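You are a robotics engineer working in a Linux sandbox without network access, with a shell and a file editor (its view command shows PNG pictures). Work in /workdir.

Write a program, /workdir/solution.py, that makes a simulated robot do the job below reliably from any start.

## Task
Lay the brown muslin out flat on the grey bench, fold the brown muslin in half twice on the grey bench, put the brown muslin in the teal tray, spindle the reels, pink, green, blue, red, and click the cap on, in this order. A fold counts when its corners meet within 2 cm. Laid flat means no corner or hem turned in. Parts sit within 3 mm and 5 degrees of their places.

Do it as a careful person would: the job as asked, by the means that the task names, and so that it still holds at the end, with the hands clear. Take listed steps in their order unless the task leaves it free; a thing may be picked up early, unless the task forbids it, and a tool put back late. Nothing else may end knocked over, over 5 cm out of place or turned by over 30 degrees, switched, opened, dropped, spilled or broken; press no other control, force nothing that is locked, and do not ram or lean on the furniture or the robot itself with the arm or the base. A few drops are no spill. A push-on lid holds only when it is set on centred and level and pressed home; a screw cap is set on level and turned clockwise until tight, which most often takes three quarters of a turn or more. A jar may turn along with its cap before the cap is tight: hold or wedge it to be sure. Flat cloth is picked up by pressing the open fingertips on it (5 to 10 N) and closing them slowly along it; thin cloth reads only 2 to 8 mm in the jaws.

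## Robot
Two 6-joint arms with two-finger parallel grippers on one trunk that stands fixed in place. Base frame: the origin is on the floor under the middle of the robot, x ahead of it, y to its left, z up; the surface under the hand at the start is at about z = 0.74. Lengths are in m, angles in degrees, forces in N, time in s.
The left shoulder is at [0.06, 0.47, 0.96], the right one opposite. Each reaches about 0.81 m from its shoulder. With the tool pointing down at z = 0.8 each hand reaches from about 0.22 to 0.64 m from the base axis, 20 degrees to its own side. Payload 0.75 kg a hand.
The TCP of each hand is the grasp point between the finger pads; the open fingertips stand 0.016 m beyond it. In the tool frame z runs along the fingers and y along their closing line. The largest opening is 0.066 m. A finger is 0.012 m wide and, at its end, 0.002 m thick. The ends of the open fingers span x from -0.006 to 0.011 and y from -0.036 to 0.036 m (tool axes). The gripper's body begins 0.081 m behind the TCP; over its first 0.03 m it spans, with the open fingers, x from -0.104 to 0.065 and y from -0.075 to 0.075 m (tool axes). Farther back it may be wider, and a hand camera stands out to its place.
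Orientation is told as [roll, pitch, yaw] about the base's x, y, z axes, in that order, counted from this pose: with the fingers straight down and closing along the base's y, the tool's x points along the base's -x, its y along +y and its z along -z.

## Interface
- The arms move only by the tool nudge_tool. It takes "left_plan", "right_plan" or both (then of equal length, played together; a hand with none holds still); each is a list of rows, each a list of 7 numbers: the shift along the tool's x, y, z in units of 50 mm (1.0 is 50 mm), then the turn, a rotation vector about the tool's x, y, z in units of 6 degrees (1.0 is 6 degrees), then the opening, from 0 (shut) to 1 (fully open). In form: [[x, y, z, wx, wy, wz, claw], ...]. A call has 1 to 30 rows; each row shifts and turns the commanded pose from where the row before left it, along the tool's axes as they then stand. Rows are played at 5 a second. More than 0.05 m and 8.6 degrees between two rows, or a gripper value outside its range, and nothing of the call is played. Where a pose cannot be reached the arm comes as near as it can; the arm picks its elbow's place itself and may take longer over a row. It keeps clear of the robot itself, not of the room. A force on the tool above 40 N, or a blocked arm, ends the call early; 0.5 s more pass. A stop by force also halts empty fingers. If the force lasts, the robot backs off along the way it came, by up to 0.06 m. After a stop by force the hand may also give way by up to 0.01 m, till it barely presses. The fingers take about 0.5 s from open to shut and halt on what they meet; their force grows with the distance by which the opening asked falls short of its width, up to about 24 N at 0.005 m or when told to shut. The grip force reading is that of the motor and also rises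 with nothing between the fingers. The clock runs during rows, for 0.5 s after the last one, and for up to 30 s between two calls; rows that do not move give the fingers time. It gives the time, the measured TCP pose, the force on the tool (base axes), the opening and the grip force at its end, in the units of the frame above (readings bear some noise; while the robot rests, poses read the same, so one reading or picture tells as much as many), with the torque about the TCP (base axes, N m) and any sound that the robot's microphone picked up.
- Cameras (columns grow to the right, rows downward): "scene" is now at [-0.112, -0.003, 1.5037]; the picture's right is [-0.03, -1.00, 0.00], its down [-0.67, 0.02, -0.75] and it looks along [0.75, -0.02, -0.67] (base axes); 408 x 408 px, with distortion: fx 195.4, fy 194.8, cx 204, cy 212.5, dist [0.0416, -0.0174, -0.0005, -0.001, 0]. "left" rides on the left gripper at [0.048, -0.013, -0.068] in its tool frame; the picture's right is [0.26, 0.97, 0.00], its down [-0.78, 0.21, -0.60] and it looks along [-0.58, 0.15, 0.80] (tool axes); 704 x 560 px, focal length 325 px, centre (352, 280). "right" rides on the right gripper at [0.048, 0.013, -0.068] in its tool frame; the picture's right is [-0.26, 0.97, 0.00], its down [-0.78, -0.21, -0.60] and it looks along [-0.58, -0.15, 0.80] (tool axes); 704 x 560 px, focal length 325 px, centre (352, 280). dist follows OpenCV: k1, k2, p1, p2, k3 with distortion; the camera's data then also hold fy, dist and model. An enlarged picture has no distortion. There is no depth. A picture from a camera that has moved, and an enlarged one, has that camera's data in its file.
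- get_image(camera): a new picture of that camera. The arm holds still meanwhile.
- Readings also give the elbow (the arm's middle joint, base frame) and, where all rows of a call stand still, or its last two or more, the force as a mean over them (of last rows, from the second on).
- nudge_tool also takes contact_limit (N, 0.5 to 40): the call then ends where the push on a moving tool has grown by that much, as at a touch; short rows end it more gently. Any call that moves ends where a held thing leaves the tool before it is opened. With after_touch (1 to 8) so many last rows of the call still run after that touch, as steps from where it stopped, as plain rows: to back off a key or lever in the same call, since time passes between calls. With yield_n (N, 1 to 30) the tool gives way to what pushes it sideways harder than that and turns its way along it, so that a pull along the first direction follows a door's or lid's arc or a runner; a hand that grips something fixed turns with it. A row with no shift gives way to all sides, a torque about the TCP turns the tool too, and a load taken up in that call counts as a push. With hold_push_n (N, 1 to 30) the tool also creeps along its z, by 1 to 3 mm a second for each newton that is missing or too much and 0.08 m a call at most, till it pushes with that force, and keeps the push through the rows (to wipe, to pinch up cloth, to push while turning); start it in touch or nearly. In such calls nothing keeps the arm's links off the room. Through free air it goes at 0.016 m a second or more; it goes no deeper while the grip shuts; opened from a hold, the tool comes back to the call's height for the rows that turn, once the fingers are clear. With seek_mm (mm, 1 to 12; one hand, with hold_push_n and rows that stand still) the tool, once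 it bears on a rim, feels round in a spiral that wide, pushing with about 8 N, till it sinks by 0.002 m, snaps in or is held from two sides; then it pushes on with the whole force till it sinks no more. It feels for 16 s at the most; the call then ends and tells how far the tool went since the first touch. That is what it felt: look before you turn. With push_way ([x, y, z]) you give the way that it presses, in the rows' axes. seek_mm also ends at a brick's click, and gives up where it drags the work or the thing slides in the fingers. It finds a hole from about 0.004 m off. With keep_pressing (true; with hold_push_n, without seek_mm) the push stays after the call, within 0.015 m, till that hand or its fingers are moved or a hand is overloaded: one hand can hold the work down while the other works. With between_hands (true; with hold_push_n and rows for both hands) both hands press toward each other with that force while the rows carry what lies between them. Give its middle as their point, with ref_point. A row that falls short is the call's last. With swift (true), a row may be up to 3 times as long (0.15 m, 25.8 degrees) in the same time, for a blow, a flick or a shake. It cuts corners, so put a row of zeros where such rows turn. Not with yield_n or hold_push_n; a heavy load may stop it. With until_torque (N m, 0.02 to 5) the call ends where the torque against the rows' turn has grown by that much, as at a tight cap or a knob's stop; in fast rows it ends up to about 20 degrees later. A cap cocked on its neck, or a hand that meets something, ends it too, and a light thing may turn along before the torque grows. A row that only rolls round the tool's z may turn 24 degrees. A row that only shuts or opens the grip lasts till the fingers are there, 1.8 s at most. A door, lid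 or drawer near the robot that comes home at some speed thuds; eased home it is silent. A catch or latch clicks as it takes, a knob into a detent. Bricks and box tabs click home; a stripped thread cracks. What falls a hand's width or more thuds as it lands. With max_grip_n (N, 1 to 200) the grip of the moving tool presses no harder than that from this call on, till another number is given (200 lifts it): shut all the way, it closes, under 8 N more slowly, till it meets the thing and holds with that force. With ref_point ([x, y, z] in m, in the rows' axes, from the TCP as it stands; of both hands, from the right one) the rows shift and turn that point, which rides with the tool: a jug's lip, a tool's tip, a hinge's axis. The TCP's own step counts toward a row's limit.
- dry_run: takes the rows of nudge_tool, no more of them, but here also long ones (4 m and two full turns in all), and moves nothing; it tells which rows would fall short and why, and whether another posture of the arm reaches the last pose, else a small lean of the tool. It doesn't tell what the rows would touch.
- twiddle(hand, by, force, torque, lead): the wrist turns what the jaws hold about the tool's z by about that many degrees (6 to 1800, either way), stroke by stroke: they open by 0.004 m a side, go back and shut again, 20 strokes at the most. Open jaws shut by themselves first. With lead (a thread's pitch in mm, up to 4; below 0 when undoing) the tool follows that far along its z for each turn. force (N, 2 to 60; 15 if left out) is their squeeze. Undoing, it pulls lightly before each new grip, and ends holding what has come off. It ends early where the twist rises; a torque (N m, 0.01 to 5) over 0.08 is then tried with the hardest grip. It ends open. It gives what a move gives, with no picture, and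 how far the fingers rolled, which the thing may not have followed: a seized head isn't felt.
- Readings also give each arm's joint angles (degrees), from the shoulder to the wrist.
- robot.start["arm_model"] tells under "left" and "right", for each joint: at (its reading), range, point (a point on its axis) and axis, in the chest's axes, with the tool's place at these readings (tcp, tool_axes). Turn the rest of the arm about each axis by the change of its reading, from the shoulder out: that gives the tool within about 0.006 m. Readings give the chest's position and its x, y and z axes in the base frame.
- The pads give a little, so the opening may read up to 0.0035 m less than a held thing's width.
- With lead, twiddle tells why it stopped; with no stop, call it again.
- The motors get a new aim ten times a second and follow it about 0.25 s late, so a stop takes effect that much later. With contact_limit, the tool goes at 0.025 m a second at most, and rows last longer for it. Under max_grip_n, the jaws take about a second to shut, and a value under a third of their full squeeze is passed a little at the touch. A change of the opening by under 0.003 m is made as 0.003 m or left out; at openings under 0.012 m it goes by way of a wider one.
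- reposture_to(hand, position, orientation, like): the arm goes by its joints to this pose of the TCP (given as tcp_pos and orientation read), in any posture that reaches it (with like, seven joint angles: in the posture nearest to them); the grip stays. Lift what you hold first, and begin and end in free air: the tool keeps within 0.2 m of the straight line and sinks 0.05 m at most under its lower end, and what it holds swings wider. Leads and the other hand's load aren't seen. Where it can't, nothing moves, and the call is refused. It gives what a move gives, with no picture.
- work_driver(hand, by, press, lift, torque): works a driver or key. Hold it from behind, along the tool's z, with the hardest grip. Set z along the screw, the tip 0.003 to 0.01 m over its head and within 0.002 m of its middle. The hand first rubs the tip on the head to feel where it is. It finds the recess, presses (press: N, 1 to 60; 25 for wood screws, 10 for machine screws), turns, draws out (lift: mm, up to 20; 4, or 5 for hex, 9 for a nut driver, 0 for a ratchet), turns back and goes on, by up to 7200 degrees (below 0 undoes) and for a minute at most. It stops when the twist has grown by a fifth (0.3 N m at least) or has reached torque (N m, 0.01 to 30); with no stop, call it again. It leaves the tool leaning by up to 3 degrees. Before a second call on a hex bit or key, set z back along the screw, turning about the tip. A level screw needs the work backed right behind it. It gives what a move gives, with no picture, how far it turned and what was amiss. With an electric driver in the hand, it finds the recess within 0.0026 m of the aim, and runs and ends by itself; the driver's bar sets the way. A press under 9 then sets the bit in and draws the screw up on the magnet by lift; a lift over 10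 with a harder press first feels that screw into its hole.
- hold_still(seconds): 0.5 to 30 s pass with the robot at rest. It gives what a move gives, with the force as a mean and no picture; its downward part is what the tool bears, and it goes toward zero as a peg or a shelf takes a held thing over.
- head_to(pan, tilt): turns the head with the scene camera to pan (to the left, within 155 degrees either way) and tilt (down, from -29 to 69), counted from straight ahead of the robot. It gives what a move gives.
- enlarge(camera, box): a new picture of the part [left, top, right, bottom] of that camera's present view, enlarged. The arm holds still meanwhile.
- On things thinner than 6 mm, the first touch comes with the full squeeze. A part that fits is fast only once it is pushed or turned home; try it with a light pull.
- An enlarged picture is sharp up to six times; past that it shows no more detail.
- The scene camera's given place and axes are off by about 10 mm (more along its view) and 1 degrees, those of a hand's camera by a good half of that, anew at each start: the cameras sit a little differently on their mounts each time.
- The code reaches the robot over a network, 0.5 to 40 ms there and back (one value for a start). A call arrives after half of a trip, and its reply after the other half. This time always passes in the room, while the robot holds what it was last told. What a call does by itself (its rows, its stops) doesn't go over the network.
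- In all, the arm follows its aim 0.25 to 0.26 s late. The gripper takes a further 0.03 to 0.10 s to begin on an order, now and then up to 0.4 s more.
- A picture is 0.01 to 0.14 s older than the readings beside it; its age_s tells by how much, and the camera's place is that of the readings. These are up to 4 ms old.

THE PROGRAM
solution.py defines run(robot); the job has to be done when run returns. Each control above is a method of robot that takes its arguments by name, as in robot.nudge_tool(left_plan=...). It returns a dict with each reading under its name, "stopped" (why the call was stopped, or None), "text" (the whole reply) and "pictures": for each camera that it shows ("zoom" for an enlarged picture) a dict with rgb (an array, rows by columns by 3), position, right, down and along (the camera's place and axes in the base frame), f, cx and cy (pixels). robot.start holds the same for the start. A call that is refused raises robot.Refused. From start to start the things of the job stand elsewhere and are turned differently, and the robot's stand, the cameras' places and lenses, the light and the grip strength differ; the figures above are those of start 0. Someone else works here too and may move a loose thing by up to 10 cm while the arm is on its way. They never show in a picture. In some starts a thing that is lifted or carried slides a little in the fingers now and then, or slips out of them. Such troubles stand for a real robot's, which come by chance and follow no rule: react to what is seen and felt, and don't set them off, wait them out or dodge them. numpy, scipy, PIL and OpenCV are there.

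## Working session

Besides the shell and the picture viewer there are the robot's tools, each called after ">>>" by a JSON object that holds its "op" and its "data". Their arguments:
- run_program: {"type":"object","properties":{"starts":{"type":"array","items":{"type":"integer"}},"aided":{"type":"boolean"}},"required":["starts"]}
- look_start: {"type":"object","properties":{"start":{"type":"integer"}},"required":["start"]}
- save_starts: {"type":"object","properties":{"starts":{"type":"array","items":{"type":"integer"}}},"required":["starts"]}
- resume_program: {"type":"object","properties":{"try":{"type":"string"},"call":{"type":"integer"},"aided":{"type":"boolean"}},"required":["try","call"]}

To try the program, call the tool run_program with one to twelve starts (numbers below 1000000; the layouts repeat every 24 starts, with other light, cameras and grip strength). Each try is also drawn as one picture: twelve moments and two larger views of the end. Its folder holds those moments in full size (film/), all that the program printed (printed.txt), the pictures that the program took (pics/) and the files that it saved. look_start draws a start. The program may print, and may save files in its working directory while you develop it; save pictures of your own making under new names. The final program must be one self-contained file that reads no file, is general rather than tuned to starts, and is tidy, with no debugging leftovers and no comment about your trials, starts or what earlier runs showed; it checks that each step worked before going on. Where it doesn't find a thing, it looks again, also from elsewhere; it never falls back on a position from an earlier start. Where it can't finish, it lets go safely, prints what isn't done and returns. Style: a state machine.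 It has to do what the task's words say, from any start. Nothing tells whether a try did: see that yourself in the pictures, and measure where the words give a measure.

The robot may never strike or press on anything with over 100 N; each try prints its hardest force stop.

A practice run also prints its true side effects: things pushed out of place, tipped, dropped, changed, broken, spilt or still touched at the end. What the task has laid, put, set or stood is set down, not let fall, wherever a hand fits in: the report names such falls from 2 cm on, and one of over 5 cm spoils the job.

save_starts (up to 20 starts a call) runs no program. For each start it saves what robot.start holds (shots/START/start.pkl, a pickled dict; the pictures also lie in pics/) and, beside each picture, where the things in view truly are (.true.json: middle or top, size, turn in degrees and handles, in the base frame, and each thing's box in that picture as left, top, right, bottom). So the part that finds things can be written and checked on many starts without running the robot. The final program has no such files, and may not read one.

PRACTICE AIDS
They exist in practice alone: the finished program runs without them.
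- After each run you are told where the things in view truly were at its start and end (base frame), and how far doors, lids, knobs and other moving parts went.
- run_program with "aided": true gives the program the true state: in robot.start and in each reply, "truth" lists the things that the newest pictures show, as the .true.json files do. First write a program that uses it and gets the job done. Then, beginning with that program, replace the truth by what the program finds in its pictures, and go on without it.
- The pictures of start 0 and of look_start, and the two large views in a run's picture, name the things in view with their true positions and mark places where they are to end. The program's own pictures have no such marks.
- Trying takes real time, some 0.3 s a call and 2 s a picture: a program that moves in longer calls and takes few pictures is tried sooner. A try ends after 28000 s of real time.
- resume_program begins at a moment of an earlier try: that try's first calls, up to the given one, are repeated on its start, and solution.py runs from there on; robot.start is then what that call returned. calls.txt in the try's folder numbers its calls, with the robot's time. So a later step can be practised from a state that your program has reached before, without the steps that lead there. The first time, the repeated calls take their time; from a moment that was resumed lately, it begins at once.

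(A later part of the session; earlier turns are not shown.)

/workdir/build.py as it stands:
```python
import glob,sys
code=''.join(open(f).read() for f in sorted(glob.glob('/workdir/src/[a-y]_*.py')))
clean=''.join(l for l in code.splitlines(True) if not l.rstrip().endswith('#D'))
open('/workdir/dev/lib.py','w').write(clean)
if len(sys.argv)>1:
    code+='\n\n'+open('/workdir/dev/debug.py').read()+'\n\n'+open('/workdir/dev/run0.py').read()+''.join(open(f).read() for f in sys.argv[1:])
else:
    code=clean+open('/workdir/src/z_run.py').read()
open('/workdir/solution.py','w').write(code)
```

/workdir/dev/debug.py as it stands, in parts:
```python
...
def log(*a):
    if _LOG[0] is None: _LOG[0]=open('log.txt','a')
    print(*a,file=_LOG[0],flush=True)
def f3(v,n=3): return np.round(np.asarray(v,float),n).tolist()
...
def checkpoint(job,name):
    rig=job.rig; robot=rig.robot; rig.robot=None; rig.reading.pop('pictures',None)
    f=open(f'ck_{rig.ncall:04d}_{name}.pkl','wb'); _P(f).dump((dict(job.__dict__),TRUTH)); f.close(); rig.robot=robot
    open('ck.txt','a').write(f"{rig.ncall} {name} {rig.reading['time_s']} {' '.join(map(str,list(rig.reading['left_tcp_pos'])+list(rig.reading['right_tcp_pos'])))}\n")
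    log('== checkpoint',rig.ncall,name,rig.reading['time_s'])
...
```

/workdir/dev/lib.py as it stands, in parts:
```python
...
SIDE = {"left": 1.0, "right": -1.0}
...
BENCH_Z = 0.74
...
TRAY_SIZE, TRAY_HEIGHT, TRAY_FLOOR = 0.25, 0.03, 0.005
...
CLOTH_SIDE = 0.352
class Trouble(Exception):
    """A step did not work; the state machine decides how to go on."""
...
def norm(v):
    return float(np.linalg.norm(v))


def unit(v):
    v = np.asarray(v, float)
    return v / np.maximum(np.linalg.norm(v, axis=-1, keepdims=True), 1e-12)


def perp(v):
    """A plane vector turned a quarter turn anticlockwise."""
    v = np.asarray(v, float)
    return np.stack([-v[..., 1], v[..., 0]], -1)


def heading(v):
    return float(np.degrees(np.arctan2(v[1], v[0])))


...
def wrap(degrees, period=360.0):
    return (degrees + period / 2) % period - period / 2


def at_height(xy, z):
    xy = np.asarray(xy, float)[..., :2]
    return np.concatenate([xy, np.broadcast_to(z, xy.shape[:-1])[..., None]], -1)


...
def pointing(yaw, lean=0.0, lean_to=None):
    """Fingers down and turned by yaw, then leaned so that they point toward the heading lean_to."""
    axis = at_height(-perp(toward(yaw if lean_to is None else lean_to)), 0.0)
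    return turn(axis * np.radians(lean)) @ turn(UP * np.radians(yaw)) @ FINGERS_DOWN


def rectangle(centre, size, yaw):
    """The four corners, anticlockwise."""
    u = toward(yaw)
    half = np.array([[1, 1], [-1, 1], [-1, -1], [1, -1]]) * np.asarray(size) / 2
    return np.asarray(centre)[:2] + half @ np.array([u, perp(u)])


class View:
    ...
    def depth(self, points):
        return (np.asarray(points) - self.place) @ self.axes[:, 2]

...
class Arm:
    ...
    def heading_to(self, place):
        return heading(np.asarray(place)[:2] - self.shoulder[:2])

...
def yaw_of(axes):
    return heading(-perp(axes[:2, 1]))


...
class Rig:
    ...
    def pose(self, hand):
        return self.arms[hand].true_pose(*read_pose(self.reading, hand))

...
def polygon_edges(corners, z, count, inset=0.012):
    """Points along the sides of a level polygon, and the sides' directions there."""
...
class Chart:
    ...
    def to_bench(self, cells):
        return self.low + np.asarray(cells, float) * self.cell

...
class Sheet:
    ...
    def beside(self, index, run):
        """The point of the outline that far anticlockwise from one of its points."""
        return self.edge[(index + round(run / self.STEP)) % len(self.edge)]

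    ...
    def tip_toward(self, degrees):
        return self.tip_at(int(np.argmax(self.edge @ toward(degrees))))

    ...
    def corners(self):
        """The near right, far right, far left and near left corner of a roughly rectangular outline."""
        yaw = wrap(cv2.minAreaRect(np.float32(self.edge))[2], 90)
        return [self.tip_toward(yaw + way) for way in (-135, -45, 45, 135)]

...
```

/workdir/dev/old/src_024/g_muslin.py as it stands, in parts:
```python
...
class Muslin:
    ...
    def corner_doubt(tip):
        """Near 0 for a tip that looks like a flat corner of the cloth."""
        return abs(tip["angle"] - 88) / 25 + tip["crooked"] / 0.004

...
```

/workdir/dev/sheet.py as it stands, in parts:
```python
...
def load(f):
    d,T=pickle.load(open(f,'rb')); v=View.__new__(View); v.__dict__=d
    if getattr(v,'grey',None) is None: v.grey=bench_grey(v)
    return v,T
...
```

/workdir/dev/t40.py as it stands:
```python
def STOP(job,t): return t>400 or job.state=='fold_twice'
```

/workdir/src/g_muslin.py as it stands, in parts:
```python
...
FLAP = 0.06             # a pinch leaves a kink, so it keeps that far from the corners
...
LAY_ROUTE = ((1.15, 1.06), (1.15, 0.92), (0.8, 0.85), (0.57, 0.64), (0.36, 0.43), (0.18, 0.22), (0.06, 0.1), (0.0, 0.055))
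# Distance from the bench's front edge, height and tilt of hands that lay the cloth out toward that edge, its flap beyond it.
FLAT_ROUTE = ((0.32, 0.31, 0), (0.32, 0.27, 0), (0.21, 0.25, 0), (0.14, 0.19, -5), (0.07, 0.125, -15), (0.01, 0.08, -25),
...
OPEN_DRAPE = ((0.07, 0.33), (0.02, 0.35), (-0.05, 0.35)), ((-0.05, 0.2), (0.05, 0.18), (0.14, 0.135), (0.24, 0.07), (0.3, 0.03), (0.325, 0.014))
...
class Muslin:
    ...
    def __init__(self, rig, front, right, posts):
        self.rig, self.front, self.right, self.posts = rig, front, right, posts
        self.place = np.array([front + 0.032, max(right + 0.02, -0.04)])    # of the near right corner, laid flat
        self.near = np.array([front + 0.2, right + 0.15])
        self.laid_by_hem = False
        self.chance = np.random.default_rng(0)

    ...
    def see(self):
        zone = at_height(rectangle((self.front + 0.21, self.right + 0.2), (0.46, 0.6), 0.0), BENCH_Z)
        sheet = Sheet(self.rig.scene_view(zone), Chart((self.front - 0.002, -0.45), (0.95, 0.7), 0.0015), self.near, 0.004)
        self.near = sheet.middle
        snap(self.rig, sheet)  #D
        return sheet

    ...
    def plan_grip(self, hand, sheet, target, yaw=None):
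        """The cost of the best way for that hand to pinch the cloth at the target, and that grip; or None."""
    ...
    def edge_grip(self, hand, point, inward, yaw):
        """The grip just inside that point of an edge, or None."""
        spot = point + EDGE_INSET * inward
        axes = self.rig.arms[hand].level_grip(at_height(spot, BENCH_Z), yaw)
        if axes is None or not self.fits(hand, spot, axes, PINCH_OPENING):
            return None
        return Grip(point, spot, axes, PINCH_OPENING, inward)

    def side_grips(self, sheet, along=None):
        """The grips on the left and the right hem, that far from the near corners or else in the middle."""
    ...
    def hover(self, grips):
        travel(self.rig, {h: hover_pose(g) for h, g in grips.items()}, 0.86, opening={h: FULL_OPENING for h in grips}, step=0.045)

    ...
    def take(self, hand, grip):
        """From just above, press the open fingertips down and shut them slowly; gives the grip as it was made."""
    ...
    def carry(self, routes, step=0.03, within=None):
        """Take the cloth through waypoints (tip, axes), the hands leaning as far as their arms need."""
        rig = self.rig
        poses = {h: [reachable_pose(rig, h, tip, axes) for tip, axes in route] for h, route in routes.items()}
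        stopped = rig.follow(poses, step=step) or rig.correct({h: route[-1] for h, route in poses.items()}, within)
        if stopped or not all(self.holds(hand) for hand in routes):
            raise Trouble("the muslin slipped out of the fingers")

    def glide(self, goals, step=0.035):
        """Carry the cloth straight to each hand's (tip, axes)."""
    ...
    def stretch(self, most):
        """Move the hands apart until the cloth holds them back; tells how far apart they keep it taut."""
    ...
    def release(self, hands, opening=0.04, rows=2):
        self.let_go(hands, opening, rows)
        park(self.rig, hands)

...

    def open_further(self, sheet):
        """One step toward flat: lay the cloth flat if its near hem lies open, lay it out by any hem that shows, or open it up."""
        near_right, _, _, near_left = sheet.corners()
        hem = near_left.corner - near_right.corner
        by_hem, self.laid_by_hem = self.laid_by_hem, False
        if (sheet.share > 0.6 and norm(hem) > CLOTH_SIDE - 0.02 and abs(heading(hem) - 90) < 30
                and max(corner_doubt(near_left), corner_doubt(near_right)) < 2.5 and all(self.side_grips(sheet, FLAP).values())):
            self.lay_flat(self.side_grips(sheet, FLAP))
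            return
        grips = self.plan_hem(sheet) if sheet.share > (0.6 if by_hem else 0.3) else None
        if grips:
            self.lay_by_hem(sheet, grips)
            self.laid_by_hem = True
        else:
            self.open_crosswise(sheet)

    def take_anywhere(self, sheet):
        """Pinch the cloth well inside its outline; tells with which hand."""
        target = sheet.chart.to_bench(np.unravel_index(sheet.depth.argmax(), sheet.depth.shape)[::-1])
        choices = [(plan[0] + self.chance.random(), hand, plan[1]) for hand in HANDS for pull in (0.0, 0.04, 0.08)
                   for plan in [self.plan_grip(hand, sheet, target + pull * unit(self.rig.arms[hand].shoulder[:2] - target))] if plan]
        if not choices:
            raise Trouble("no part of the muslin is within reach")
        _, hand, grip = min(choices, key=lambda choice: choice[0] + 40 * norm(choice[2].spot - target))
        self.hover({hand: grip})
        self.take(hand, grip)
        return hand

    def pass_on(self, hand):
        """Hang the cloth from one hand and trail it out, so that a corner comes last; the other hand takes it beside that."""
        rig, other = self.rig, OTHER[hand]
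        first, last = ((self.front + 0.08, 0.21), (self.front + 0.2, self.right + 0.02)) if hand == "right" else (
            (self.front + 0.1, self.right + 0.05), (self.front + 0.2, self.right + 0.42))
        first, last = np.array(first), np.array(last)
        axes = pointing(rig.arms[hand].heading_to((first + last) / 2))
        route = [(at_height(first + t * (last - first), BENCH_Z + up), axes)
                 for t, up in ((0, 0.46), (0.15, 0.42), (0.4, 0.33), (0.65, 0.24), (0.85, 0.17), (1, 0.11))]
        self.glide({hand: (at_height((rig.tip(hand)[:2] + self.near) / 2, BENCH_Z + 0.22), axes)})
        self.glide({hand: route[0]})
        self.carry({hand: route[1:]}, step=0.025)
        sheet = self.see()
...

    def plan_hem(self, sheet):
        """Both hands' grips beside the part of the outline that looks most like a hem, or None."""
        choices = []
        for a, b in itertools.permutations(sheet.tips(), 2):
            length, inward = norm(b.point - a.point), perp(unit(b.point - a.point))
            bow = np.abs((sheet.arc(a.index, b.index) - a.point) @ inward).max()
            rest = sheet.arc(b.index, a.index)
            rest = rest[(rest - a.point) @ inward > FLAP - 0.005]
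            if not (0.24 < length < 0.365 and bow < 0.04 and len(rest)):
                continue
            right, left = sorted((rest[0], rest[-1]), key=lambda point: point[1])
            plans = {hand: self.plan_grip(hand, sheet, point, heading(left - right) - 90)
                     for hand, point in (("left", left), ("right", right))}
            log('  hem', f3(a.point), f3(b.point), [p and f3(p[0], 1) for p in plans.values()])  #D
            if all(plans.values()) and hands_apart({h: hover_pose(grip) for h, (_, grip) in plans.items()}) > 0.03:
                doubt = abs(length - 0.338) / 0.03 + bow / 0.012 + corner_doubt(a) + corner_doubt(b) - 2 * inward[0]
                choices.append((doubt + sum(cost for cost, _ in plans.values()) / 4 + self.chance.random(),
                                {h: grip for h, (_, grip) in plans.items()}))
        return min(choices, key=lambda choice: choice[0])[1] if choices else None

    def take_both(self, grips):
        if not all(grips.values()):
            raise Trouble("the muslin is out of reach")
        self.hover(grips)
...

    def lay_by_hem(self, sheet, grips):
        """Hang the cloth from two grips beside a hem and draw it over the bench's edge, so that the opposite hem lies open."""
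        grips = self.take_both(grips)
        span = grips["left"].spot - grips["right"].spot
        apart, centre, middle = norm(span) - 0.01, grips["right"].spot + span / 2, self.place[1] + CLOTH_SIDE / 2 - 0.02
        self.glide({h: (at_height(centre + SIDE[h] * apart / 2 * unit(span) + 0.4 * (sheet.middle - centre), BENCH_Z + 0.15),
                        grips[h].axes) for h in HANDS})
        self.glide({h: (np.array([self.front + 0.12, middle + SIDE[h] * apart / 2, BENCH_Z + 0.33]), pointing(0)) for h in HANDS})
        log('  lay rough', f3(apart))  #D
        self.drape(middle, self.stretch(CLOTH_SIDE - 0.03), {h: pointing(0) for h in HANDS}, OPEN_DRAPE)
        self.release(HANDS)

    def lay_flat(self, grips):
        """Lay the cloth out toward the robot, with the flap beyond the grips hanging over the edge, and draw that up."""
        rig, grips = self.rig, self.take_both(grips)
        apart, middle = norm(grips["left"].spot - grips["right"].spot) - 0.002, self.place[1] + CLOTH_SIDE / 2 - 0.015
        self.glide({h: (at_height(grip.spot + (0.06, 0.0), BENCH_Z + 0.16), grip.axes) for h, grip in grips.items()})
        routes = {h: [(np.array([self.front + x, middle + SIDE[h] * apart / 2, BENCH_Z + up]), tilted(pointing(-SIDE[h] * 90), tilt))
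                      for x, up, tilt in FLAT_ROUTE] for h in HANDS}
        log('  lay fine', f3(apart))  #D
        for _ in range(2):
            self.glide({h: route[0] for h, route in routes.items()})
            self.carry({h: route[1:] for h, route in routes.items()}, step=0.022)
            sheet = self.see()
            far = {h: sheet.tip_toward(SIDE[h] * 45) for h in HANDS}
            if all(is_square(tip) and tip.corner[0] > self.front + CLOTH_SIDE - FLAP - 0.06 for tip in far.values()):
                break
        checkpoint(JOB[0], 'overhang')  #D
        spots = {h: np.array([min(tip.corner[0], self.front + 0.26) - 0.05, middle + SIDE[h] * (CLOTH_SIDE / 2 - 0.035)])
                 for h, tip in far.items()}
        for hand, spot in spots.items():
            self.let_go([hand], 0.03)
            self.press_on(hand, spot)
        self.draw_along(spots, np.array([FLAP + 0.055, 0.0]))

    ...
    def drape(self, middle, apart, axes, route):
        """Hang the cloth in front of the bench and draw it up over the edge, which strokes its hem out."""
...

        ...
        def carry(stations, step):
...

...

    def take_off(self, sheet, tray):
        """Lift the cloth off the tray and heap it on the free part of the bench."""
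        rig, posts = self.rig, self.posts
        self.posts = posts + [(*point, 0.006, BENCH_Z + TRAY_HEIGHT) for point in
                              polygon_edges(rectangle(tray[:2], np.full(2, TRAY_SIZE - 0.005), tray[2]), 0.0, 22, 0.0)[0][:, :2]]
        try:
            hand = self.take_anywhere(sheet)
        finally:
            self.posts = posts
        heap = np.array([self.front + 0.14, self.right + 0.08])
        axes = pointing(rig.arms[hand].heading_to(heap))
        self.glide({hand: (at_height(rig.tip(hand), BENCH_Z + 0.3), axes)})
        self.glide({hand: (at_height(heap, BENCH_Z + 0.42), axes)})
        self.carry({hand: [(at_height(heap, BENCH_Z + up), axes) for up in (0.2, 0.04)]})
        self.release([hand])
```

View /workdir/view/a.png

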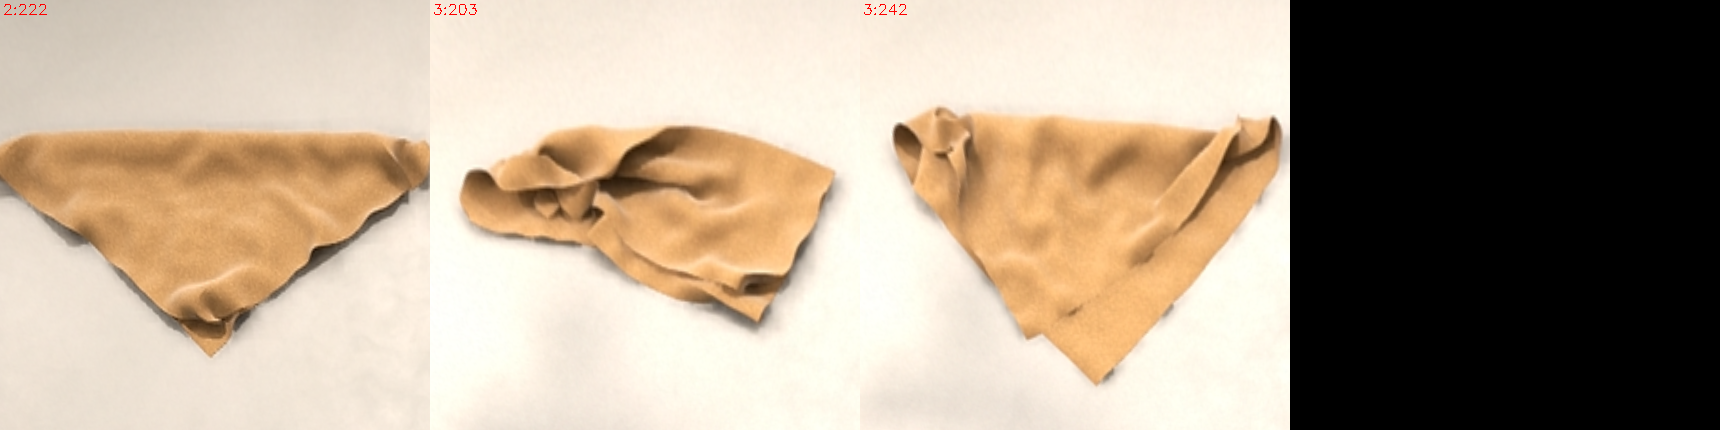

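```bash
cd /workdir && cp src/g_muslin.py dev/g_113.py.txt && python - <<'EOF'
s=open('src/g_muslin.py').read()
a=s.index('    def open_further(self, sheet):'); b=s.index('    def plan_hem(self, sheet):')
new='''    def open_further(self, sheet):
        """One step toward flat: lay the cloth flat if its near hem lies open, lay it out by any hem that shows, or open it up."""
        near_right, _, _, near_left = sheet.corners()
        hem = near_left.corner - near_right.corner
        if (sheet.share > 0.6 and norm(hem) > CLOTH_SIDE - 0.02 and abs(heading(hem) - 90) < 30
                and max(corner_doubt(near_left), corner_doubt(near_right)) < 2.5 and all(self.side_grips(sheet, FLAP).values())):
            self.lay_flat(self.side_grips(sheet, FLAP))
            return
        grips = self.plan_hem(sheet) if sheet.share > 0.6 else None
        if grips:
            self.take_both(grips)
            self.lay_by_hem(sheet)
        elif self.plan_beside("left", sheet, sheet.tips()):
            self.open_up(sheet)
        else:
            self.heap(sheet)

    def plan_beside(self, hand, sheet, tips):
        """A grip beside whichever of the tips looks most like a corner, or None."""
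        choices = [(plan[0] / 3 + corner_doubt(tip) / 2 - 25 * norm(tip.point - sheet.middle) + self.chance.random(), plan[1])
                   for tip in tips for way in (1, -1) for plan in [self.plan_grip(hand, sheet, sheet.beside(tip.index, way * FLAP))]
                   if plan]
        return min(choices, key=lambda choice: choice[0])[1] if choices else None

    def take_one(self, hand, grip):
        if grip is None:
            raise Trouble("the muslin is out of reach")
        self.hover({hand: grip})
        self.take(hand, grip)

    def heap(self, sheet):
        """Lift the cloth with whichever hand reaches it, and heap it on the free part of the bench."""
        rig = self.rig
        target = sheet.chart.to_bench(np.unravel_index(sheet.depth.argmax(), sheet.depth.shape)[::-1])
        choices = [(plan[0] + 40 * norm(plan[1].spot - target) + self.chance.random(), hand, plan[1])
                   for hand in HANDS for pull in (0.0, 0.04, 0.08)
                   for plan in [self.plan_grip(hand, sheet, target + pull * unit(rig.arms[hand].shoulder[:2] - target))] if plan]
        _, hand, grip = min(choices, key=lambda choice: choice[0], default=(0, "left", None))
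        self.take_one(hand, grip)
        place = np.array([self.front + 0.14, self.right + 0.1])
        axes = pointing(rig.arms[hand].heading_to(place))
        self.glide({hand: (at_height(rig.tip(hand), BENCH_Z + 0.3), axes)})
        self.glide({hand: (at_height(place, BENCH_Z + 0.42), axes)})
        self.carry({hand: [(at_height(place, BENCH_Z + up), axes) for up in (0.2, 0.04)]})
        self.release([hand])

    def take_crosswise(self, sheet):
        """Take the cloth beside two opposite corners. Hung up and trailed out, it always ends in a corner."""
        rig, tips = self.rig, sheet.tips()
        first, last = np.array([self.front + 0.1, self.right + 0.05]), np.array([self.front + 0.2, self.right + 0.42])
        axes = pointing(rig.arms["left"].heading_to((first + last) / 2))
        route = [(at_height(first + t * (last - first), BENCH_Z + up), axes) for t, up in TRAIL_ROUTE]
        for _ in range(3):
            self.take_one("left", self.plan_beside("left", sheet, tips))
            self.glide({"left": (at_height((rig.tip("left")[:2] + sheet.middle) / 2, BENCH_Z + 0.22), axes)})
            self.glide({"left": route[0]})
            self.carry({"left": route[1:]}, step=0.025)
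            sheet = self.see()
            end = sheet.tip_toward(heading(first - last))
            grip = self.plan_beside("right", sheet, [end]) if norm(end.point - last) > 0.3 else None
            log('  trail', f3(norm(end.point - last)), grip is not None)  #D
            if grip:
                self.take_one("right", grip)
                return
            self.glide({"left": (at_height(last, BENCH_Z + 0.03), axes)})
            self.release(["left"])
            sheet = self.see()
            tips = [sheet.tip_toward(heading(first - last))]
        raise Trouble("the muslin does not trail out")

    def open_up(self, sheet):
        """Lay the cloth out as a triangle; the left hand then changes over to the hem that juts out of it."""
        rig = self.rig
        self.take_crosswise(sheet)
        apart = np.clip(norm(rig.tip("left") - rig.tip("right")) - 0.02, 0.22, 0.38)
        axes = {h: pointing(-SIDE[h] * 35) for h in HANDS}
        self.glide({h: (np.array([self.front + 0.08, self.right + 0.22 + SIDE[h] * apart / 2, BENCH_Z + 0.3]), axes[h])
                    for h in HANDS})
        apart = self.stretch(0.43)
        routes = {h: [(np.array([self.front + 0.31 - 0.25 * back, self.right + 0.04 + apart * (h == "left"), BENCH_Z + 0.25 * up]),
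                       axes[h]) for back, up in LAY_ROUTE] for h in HANDS}
        self.glide({h: route[0] for h, route in routes.items()})
        self.carry({h: route[1:] for h, route in routes.items()}, step=0.022)
        self.release(["left"])
        checkpoint(JOB[0], 'triangle')  #D
        sheet = self.see()
        tip = sheet.tip_toward(162).index
        inward = perp(unit(sheet.beside(tip, -0.02) - sheet.beside(tip, -0.1)))
        self.take_one("left", self.edge_grip("left", sheet.beside(tip, -FLAP), inward, heading(inward)))
        self.lay_by_hem(sheet)

'''
s=s[:a]+new+s[b:]
a=s.index('    def lay_by_hem(self, sheet, grips):'); b=s.index('    def lay_flat(self, grips):')
s=s[:a]+'''    def lay_by_hem(self, sheet):
        """Hang the cloth from both hands and draw it over the bench's edge, so that its lower hem lies open."""
        rig = self.rig
        span = (rig.tip("left") - rig.tip("right"))[:2]
        apart, centre, middle = norm(span) - 0.015, rig.tip("right")[:2] + span / 2, self.place[1] + CLOTH_SIDE / 2 - 0.015
        axes = {h: pointing(np.clip(wrap(yaw_of(rig.pose(h)[1]) + 90 - heading(span)), -80, 80)) for h in HANDS}
        self.glide({h: (at_height(centre + SIDE[h] * apart / 2 * unit(span) + 0.4 * (sheet.middle - centre), BENCH_Z + 0.15),
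                        pointing(yaw_of(rig.pose(h)[1]))) for h in HANDS})
        self.glide({h: (np.array([self.front + 0.12, middle + SIDE[h] * apart / 2, BENCH_Z + 0.33]), axes[h]) for h in HANDS})
        log('  lay rough', f3(apart))  #D
        self.drape(middle, self.stretch(CLOTH_SIDE - 0.03), axes, OPEN_DRAPE)
        self.release(HANDS)

'''+s[b:]
a=s.index('    def take_off(self, sheet, tray):')
s=s[:a]+'''    def take_off(self, sheet, tray):
        """Lift the cloth off the tray."""
        posts = self.posts
        self.posts = posts + [(*point, 0.006, BENCH_Z + TRAY_HEIGHT) for point in
                              polygon_edges(rectangle(tray[:2], np.full(2, TRAY_SIZE - 0.005), tray[2]), 0.0, 22, 0.0)[0][:, :2]]
        try:
            self.heap(sheet)
        finally:
            self.posts = posts
'''
s=s.replace("        self.laid_by_hem = False\n","")
s=s.replace("# Distance from the bench's front edge, height and tilt of hands that lay","# Share of the way and height of a hand that trails a hanging cloth out.\nTRAIL_ROUTE = ((0.0, 0.46), (0.15, 0.42), (0.4, 0.33), (0.65, 0.24), (0.85, 0.17), (1.0, 0.11))\n# Distance from the bench's front edge, height and tilt of hands that lay")
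open('src/g_muslin.py','w').write(s)
EOF
python build.py dev/t40.py && cat src/d_calibration.py
```

```text
# ---------------------------------------------------------------- finding the true poses of arms and cameras

# Where each hand looks from: the thing, the fingertips' place from it, the yaw and the lean.
SURVEY_VIEWS = {
    "right": (("reels", -0.04, -0.04, 0.2, 10, 0), ("reels", 0.03, -0.08, 0.2, 55, 5), ("reels", 0.1, -0.02, 0.2, 100, 0),
              ("reels", -0.03, 0.02, 0.16, -10, 0), ("reels", -0.07, 0.13, 0.2, -50, 5), ("reels", 0.06, 0.16, 0.17, -70, 5),
              ("reels", 0.0, 0.25, 0.2, -75, 15), ("tray", -0.08, -0.22, 0.2, 60, 15), ("reels", -0.05, 0.08, 0.27, 0, 20)),
    "left": (("tray", -0.1, 0.15, 0.2, -45, 5), ("tray", 0.04, 0.19, 0.18, -100, 5), ("tray", -0.12, 0.0, 0.2, 5, 0),
             ("tray", -0.1, -0.15, 0.17, 45, 10), ("tray", 0.03, -0.2, 0.17, 75, 0), ("reels", 0.04, 0.24, 0.17, -100, 0),
             ("reels", -0.08, 0.17, 0.15, -55, 5), ("reels", -0.1, 0.13, 0.18, -10, 0), ("tray", -0.06, 0.03, 0.28, -30, 25))}


def finger_edges(opening, count):
    """Points on the outline of both fingers in the tool frame, and the outline's directions there."""
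    points, tangents = [], []
    for side in (1, -1):
        for (a, b), (first, last) in zip(FINGER_EDGES, ((0.12, 0.7), (0.3, 0.7), (0.15, 1.0))):
            line = a + np.linspace(first, last, count)[:, None] * (b - a) + [0, opening / 2, 0]
            points.append(line * [1, side, 1])
            tangents.append(np.tile(unit(b - a) * [1, side, 1], (count, 1)))
    return np.concatenate(points), np.concatenate(tangents)


class Survey:
    """Fits the errors of both arms and all cameras to pictures of the reels, the board and the bench's edges."""

    def __init__(self, rig):
        self.rig = rig
        self.shots = []
        self.fingers = {}
        self.holes = {}
        self.board = None       # x, y, yaw
        self.tray = None        # x, y, yaw
        self.bench = None       # front and right edge as distances from the origin, and yaw

    def take_pictures(self):
        """The scene camera finds the reels and the tray; then each hand looks at them from all sides."""
        rig = self.rig
        self.add("scene", rig.scene_view(at_height([[0.25, -0.55], [0.25, 0.55], [0.9, 0.0]], BENCH_Z)))
        reels = guess_reels(self.shots[0]["view"])
        if len(reels) < 3:
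            raise Trouble("the reels are not in sight")
        middle = {"reels": np.mean(list(reels.values()), 0) + UP * REEL_HEIGHT / 2,
                  "tray": at_height(guess_tray(self.shots[0]["view"]), BENCH_Z + TRAY_HEIGHT)}
        self.add("scene", rig.scene_view(middle["reels"] + [0.04, 0.0, 0.0], 0.2))
        self.add("scene", rig.scene_view(middle["tray"], 0.2))
        for hand, views in SURVEY_VIEWS.items():
            for thing, dx, dy, dz, yaw, lean in views:
                tip = middle[thing] + [dx, dy, dz - FINGERTIP[2]]
                axes = rig.arms[hand].leaned_to_reach(tip, pointing(yaw, lean))
                if axes is not None:
                    rig.move({hand: tip_pose(tip, axes)})
                    self.add(hand, rig.look(hand))
            rig.move({hand: PARKED[hand]})

    def add(self, camera, view):
        shot = {"camera": camera, "view": view, "hidden": None, "holes": {}}
        if camera != "scene":
            shot["pose"] = read_pose(self.rig.reading, camera)
            shot["joints"] = self.rig.arms[camera].joints(*shot["pose"])[:2]
        hsv = hsv_of(view.rgb, bench_grey(view))
        for name in REEL_RADIUS:
            pixel = find_reel_hole(view, hsv, name, self.holes.get(name), 0.09)
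            if pixel is not None:
                shot["holes"][name] = pixel
                self.holes.setdefault(name, view.on_level(pixel, BOARD_Z + REEL_HEIGHT))
        self.shots.append(shot)

    def measure_fingers(self, hand):
        """The fingers are what stays dark in all pictures of a hand; their outline shows how the camera sits."""
        arm, shots = self.rig.arms[hand], [s for s in self.shots if s["camera"] == hand]
        rgb = np.max([s["view"].rgb for s in shots], 0)
        grey = rgb.mean(2)
        dark = opened((grey < 0.5 * np.percentile(grey, 75)).astype(np.uint8), 1)
        for shot in shots:
            shot["hidden"] = cv2.dilate(dark, disc(3))
        view = shots[0]["view"].moved(*arm.mount)
        view.rgb = rgb
        points, tangents = finger_edges(self.rig.opening(hand), 8)
        tips = []
        for side, (mask, _, _) in zip((-1, 1), sorted(blobs(dark)[:2], key=lambda blob: blob[2][0])):
            edge = outline(mask)
            tips.append(edge[np.argmin(edge @ [1.2 * side, 1.0])])
        corners = (FINGER_EDGES[1, 0] + [0, self.rig.opening(hand) / 2, 0]) * [[1, -1, 1], [1, 1, 1]]
        spread = arm.ERROR_SPREAD[11:]

        def mounted(x):
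            return view.moved(*arm.camera_mount(np.r_[np.zeros(11), x]))

        x = least_squares(lambda x: np.r_[(mounted(x).project(corners) - tips).ravel(), x / spread],
                          np.zeros(6), x_scale=spread).x
        for reach in (8, 4, 2):
            pixels, normals, found = find_edges(mounted(x), points, tangents, reach)
            x = least_squares(lambda x: np.r_[np.sum((mounted(x).project(points) - pixels) * normals, 1)[found] / 0.4,
                                              x / spread], x, x_scale=spread, loss="soft_l1").x
        arm.errors[11:] = x
        self.fingers[hand] = view, points[found], pixels[found], normals[found]

    def guess_board(self, view):
        chart = Chart((0.15, -0.75), (0.95, 0.85), 0.004)
        hsv = chart.draw(view, hsv_of(view.rgb, bench_grey(view)), BOARD_Z)
        score = (colour_mask(hsv, "board") & (hsv[..., 2] < 0.9)) - 1.5 * ((hsv[..., 2] > 0.88) & (hsv[..., 1] < 0.1))
        middle = np.mean([p[:2] for p in self.holes.values()], 0)
        near = np.linalg.norm(chart.points(0.0)[..., :2] - middle, axis=-1) < 0.2
        return best_rectangle(chart, score, BOARD_SIZE, np.arange(-90, 90, 3.0), near)

    @staticmethod
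    def board_edges(board):
        return polygon_edges(rectangle(board[:2], BOARD_SIZE, board[2]), BOARD_Z, 16)

    @staticmethod
    def bench_edges(bench):
        ahead = toward(bench[2])
        front = bench[0] * ahead + np.linspace(-0.6, 0.6, 49)[:, None] * perp(ahead)
        right = bench[1] * perp(ahead) + np.linspace(0.33, 0.9, 16)[:, None] * ahead
        ways = np.r_[np.tile(perp(ahead), (len(front), 1)), np.tile(ahead, (len(right), 1))]
        return at_height(np.r_[front, right], BENCH_Z), at_height(ways, 0.0)

    def guess_bench(self):
        """The bench ends where its grey ends in the hands' pictures."""
        chart = Chart((0.1, -0.95), (0.9, 0.6), 0.003)
        grey, seen = np.zeros(chart.shape), np.zeros(chart.shape)
        for shot in self.shots:
            if shot["camera"] != "scene":
                view = shot["view"]
                hsv = hsv_of(view.rgb, bench_grey(view))
                shows = chart.draw(view, 1 - shot["hidden"], BENCH_Z)
                grey += shows * chart.draw(view, ((hsv[..., 1] < 0.13) & (hsv[..., 2] > 0.6)).astype(np.uint8), BENCH_Z)
                seen += shows
        points = chart.points(0.0)[..., :2][seen > 0]
        vote = (grey / np.maximum(seen, 1) - 0.5)[seen > 0]

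        def best_edge(way):
            order = np.argsort(-points @ way)
            total = np.where(points[order] @ way < self.board[:2] @ way - 0.08, np.cumsum(vote[order]), -np.inf)
            return total.max(), points[order[total.argmax()]] @ way

        yaw = max(np.arange(-20, 20.1, 0.5), key=lambda yaw: best_edge(toward(yaw))[0])
        front = best_edge(toward(yaw))[1]
        points, vote = (a[points @ toward(yaw) > front] for a in (points, vote))
        self.bench = np.array([front, best_edge(perp(toward(yaw)))[1], yaw])

    def cameras(self, errors):
        """Places and axes of all shots' cameras, given the errors of the arms and of the scene camera."""
        places, axes = np.zeros((len(self.shots), 3)), np.zeros((len(self.shots), 3, 3))
        for camera, (index, place, pose, points, ways) in self.groups.items():
            if camera == "scene":
                places[index], axes[index] = place + errors[camera][:3], turn(errors[camera][3:]) @ pose
                continue
            arm = self.rig.arms[camera]
            offset, mount = arm.camera_mount(errors[camera])
            rotation, shift = arm.error_motion(points, ways, errors[camera])
            places[index] = (rotation @ (place + pose @ offset)[..., None])[..., 0] + shift
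            axes[index] = rotation @ pose @ mount
        return places, axes

    def group_shots(self):
        self.groups = {}
        for camera in HANDS + ("scene",):
            index = [i for i, s in enumerate(self.shots) if s["camera"] == camera]
            shots = [self.shots[i] for i in index]
            if camera == "scene":
                self.groups[camera] = (index, np.array([s["view"].place for s in shots]),
                                       np.array([s["view"].axes for s in shots]), None, None)
            else:
                self.groups[camera] = (index, *(np.array([s[key][k] for s in shots])
                                                for key in ("pose", "joints") for k in (0, 1)))

    def landmarks(self, holes, board, tray, bench):
        return np.concatenate([holes, self.board_edges(board)[0], tray_edges(tray)[0], self.bench_edges(bench)[0]])

    def sightings(self, shot, reaches):
        """Landmark numbers, pixels and measuring directions in one shot; edges are sought within their reaches."""
        names, view = list(self.holes), shot["view"]
        rows = [([names.index(name)], [uv], [1.5 * way])
                for (name, uv), way in itertools.product(shot["holes"].items(), np.eye(2))]
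        first = len(names)
        for thing, (points, tangents) in (("board", self.board_edges(self.board)), ("tray", tray_edges(self.tray)),
                                          ("bench", self.bench_edges(self.bench))):
            if thing in reaches:
                outside = faces(view, points, tangents)
                uv, across, found = find_edges(
                    view, points, tangents, reaches[thing], shot["hidden"], tealness(view) if thing == "tray" else None,
                    {"board": outside, "tray": ~outside, "bench": None}[thing])
                if thing == "tray":
                    found &= ~outside
                if thing == "bench" and shot["camera"] == "scene":
                    found &= np.abs(tangents[:, 0]) > 0.5
                rows.append((first + np.nonzero(found)[0], uv[found], across[found]))
            first += len(points)
        return [np.concatenate([row[k] for row in rows] or [np.zeros((0,) + (2,) * (k > 0))]) for k in range(3)]

    def adjust(self, scale, reaches):
        """One round of the fit, tolerant of misses beyond scale (pixels); tells each camera's share of close ones."""
        names, rig = list(self.holes), self.rig
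        seen = [self.sightings(shot, reaches) for shot in self.shots]
        index = np.repeat(np.arange(len(seen)), [len(s[0]) for s in seen])
        mark, pixel, normal = (np.concatenate(part) for part in zip(*seen))
        focal, centre = (np.array([getattr(s["view"], key) for s in self.shots])[index] for key in ("focal", "centre"))
        parts = [rig.arms["left"].errors, rig.arms["right"].errors, rig.scene_error,
                 np.ravel([self.holes[n] for n in names]), self.board, self.tray, self.bench]
        cuts = np.cumsum([len(p) for p in parts])[:-1]
        start = np.concatenate(parts)
        spread = np.r_[Arm.ERROR_SPREAD, Arm.ERROR_SPREAD, [0.012] * 3, np.radians([1.2] * 3),
                       [0.1, 0.1, 0.003] * len(names), [0.1, 0.1, 20] * 3]
        prior = np.where(np.arange(len(start)) < cuts[2], 0.0, start)
        prior[cuts[2] + 2:cuts[3]:3] = BOARD_Z + REEL_HEIGHT - 0.002

        def residuals(x):
            left, right, scene, holes, *outlines = np.split(x, cuts)
            errors = {"left": left, "right": right, "scene": scene}
            places, axes = self.cameras(errors)
            marks = self.landmarks(holes.reshape(-1, 3), *outlines)
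            local = np.einsum("ni,nij->nj", marks[mark.astype(int)] - places[index], axes[index])
            misses = [np.sum((local[:, :2] / local[:, 2:] * focal + centre - pixel) * normal, 1) / scale]
            for hand, (view, points, uv, across) in self.fingers.items():
                mounted = view.moved(*rig.arms[hand].camera_mount(errors[hand]))
                misses.append(np.sum((mounted.project(points) - uv) * across, 1) / 0.5)
            misses = np.concatenate(misses)
            return np.r_[np.sign(misses) * np.sqrt(np.log1p(misses ** 2)), (x - prior) / spread]

        fit = least_squares(residuals, start, x_scale=spread, max_nfev=12)
        left, right, rig.scene_error, holes, self.board, self.tray, self.bench = np.split(fit.x, cuts)
        rig.arms["left"].errors, rig.arms["right"].errors = left, right
        self.holes = dict(zip(names, holes.reshape(-1, 3)))
        for shot, place, axes in zip(self.shots, *self.cameras({"left": left, "right": right, "scene": rig.scene_error})):
            shot["view"] = shot["view"].moved(place, axes)
        close = np.abs(fit.fun[:len(index)]) < 1.2
        cameras = np.array([s["camera"] for s in self.shots])[index]
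        return {camera: float(close[cameras == camera].sum() / max((cameras == camera).sum(), 100))
                for camera in self.groups}

    def solve(self):
        """Fit everything, from coarse to fine; tells for each camera what share of its measurements agree."""
        for hand in HANDS:
            self.measure_fingers(hand)
        self.group_shots()
        for camera, (index, *_) in self.groups.items():
            self.rig.grey[camera] = np.median([bench_grey(self.shots[i]["view"]) for i in index], 0)
        self.board, self.tray, self.bench = np.zeros((3, 3))
        self.adjust(6.0, {})
        self.board, self.tray = self.guess_board(self.shots[0]["view"]), guess_tray(self.shots[0]["view"])
        self.adjust(4.0, {"tray": 45})
        self.adjust(1.5, {"tray": 20, "board": 10})
        self.adjust(0.8, {"tray": 8, "board": 5})
        self.guess_bench()
        self.adjust(0.6, {"tray": 4, "board": 3, "bench": 6})
        return self.adjust(0.4, {"tray": 3, "board": 2, "bench": 2})
```

```bash
cd /workdir; ls runs/113_start1/pics | head -60 | tr '\n' ' '; python - <<'EOF'
import json,glob
f=sorted(glob.glob('/workdir/shots/1/pics/*.true.json')); print(f)
for t in json.load(open(f[-1])) if isinstance(json.load(open(f[-1])),list) else json.load(open(f[-1])).get('things',[]):
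    if any(k in t['name'] for k in ('reel','cap','board')): print(t)
EOF
```

```text
000_left.json 000_left.png 000_right.json 000_right.png 000_scene.json 000_scene.png 003_scene.json 003_scene.png 004_zoom.json 004_zoom.png 005_zoom.json 005_zoom.png 006_zoom.json 006_zoom.png 008_right.json 008_right.png 010_right.json 010_right.png 013_right.json 013_right.png 015_right.json 015_right.png 018_right.json 018_right.png 020_right.json 020_right.png 022_right.json 022_right.png 025_right.json 025_right.png 027_right.json 027_right.png 031_left.json 031_left.png 034_left.json 034_left.png 036_left.json 036_left.png 039_left.json 039_left.png 041_left.json 041_left.png 045_left.json 045_left.png 047_left.json 047_left.png 050_left.json 050_left.png 052_left.json 052_left.png 055_zoom.json 055_zoom.png 057_zoom.json 057_zoom.png 071_zoom.json 071_zoom.png 072_zoom.json 072_zoom.png 074_right.json 074_right.png ['/workdir/shots/1/pics/000_left.true.json', '/workdir/shots/1/pics/000_right.true.json', '/workdir/shots/1/pics/000_scene.true.json']
{'name': 'pink lace reel', 'centre': [0.473, -0.341, 0.76], 'size': [0.056, 0.056, 0.022], 'yaw': 76.0, 'tilt': 0, 'foot_top_z': [0.749, 0.771], 'box': [272, 223, 286, 236]}
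{'name': 'green lace reel', 'centre': [0.354, -0.195, 0.76], 'size': [0.052, 0.052, 0.022], 'yaw': -47.0, 'tilt': 0, 'foot_top_z': [0.749, 0.771], 'box': [244, 246, 258, 259]}
{'name': 'blue lace reel', 'centre': [0.304, -0.316, 0.756], 'size': [0.048, 0.048, 0.022], 'yaw': -174.0, 'tilt': 14, 'foot_top_z': [0.739, 0.773], 'box': [277, 256, 291, 270]}
{'name': 'red lace reel', 'centre': [0.383, -0.383, 0.756], 'size': [0.044, 0.044, 0.022], 'yaw': 93.0, 'tilt': 14, 'foot_top_z': [0.74, 0.772], 'box': [287, 241, 300, 252]}
{'name': 'wooden end cap', 'centre': [0.519, -0.163, 0.751], 'size': [0.022, 0.022, 0.017], 'yaw': 178.0, 'tilt': 87, 'foot_top_z': [0.736, 0.766]}
{'name': 'small project board', 'centre': [0.47, -0.27, 0.744], 'size': [0.19, 0.3, 0.009], 'yaw': -90.0, 'tilt': 0, 'foot_top_z': [0.74, 0.749], 'box': [237, 208, 293, 263]}
{'name': 'reel spindle', 'centre': [0.56, -0.245, 0.805], 'size': [0.084, 0.084, 0.112], 'yaw': -90.0, 'tilt': 0, 'foot_top_z': [0.749, 0.861], 'box': [244, 200, 263, 224]}
```

```bash
cd /workdir && ./m 3 560 runs/113_start1/pics/008_right.png runs/113_start1/pics/015_right.png runs/113_start1/pics/020_right.png runs/113_start3/pics/010_right.png runs/113_start12/pics/020_right.png runs/113_start2/pics/010_right.png; ls runs/113_start3/pics | head -30 | tr '\n' ' '
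```

```text
000_left.json 000_left.png 000_right.json 000_right.png 000_scene.json 000_scene.png 003_scene.json 003_scene.png 004_zoom.json 004_zoom.png 005_zoom.json 005_zoom.png 006_zoom.json 006_zoom.png 008_right.json 008_right.png 010_right.json 010_right.png 013_right.json 013_right.png 015_right.json 015_right.png 018_right.json 018_right.png 020_right.json 020_right.png 022_right.json 022_right.png 025_right.json 025_right.png 
```

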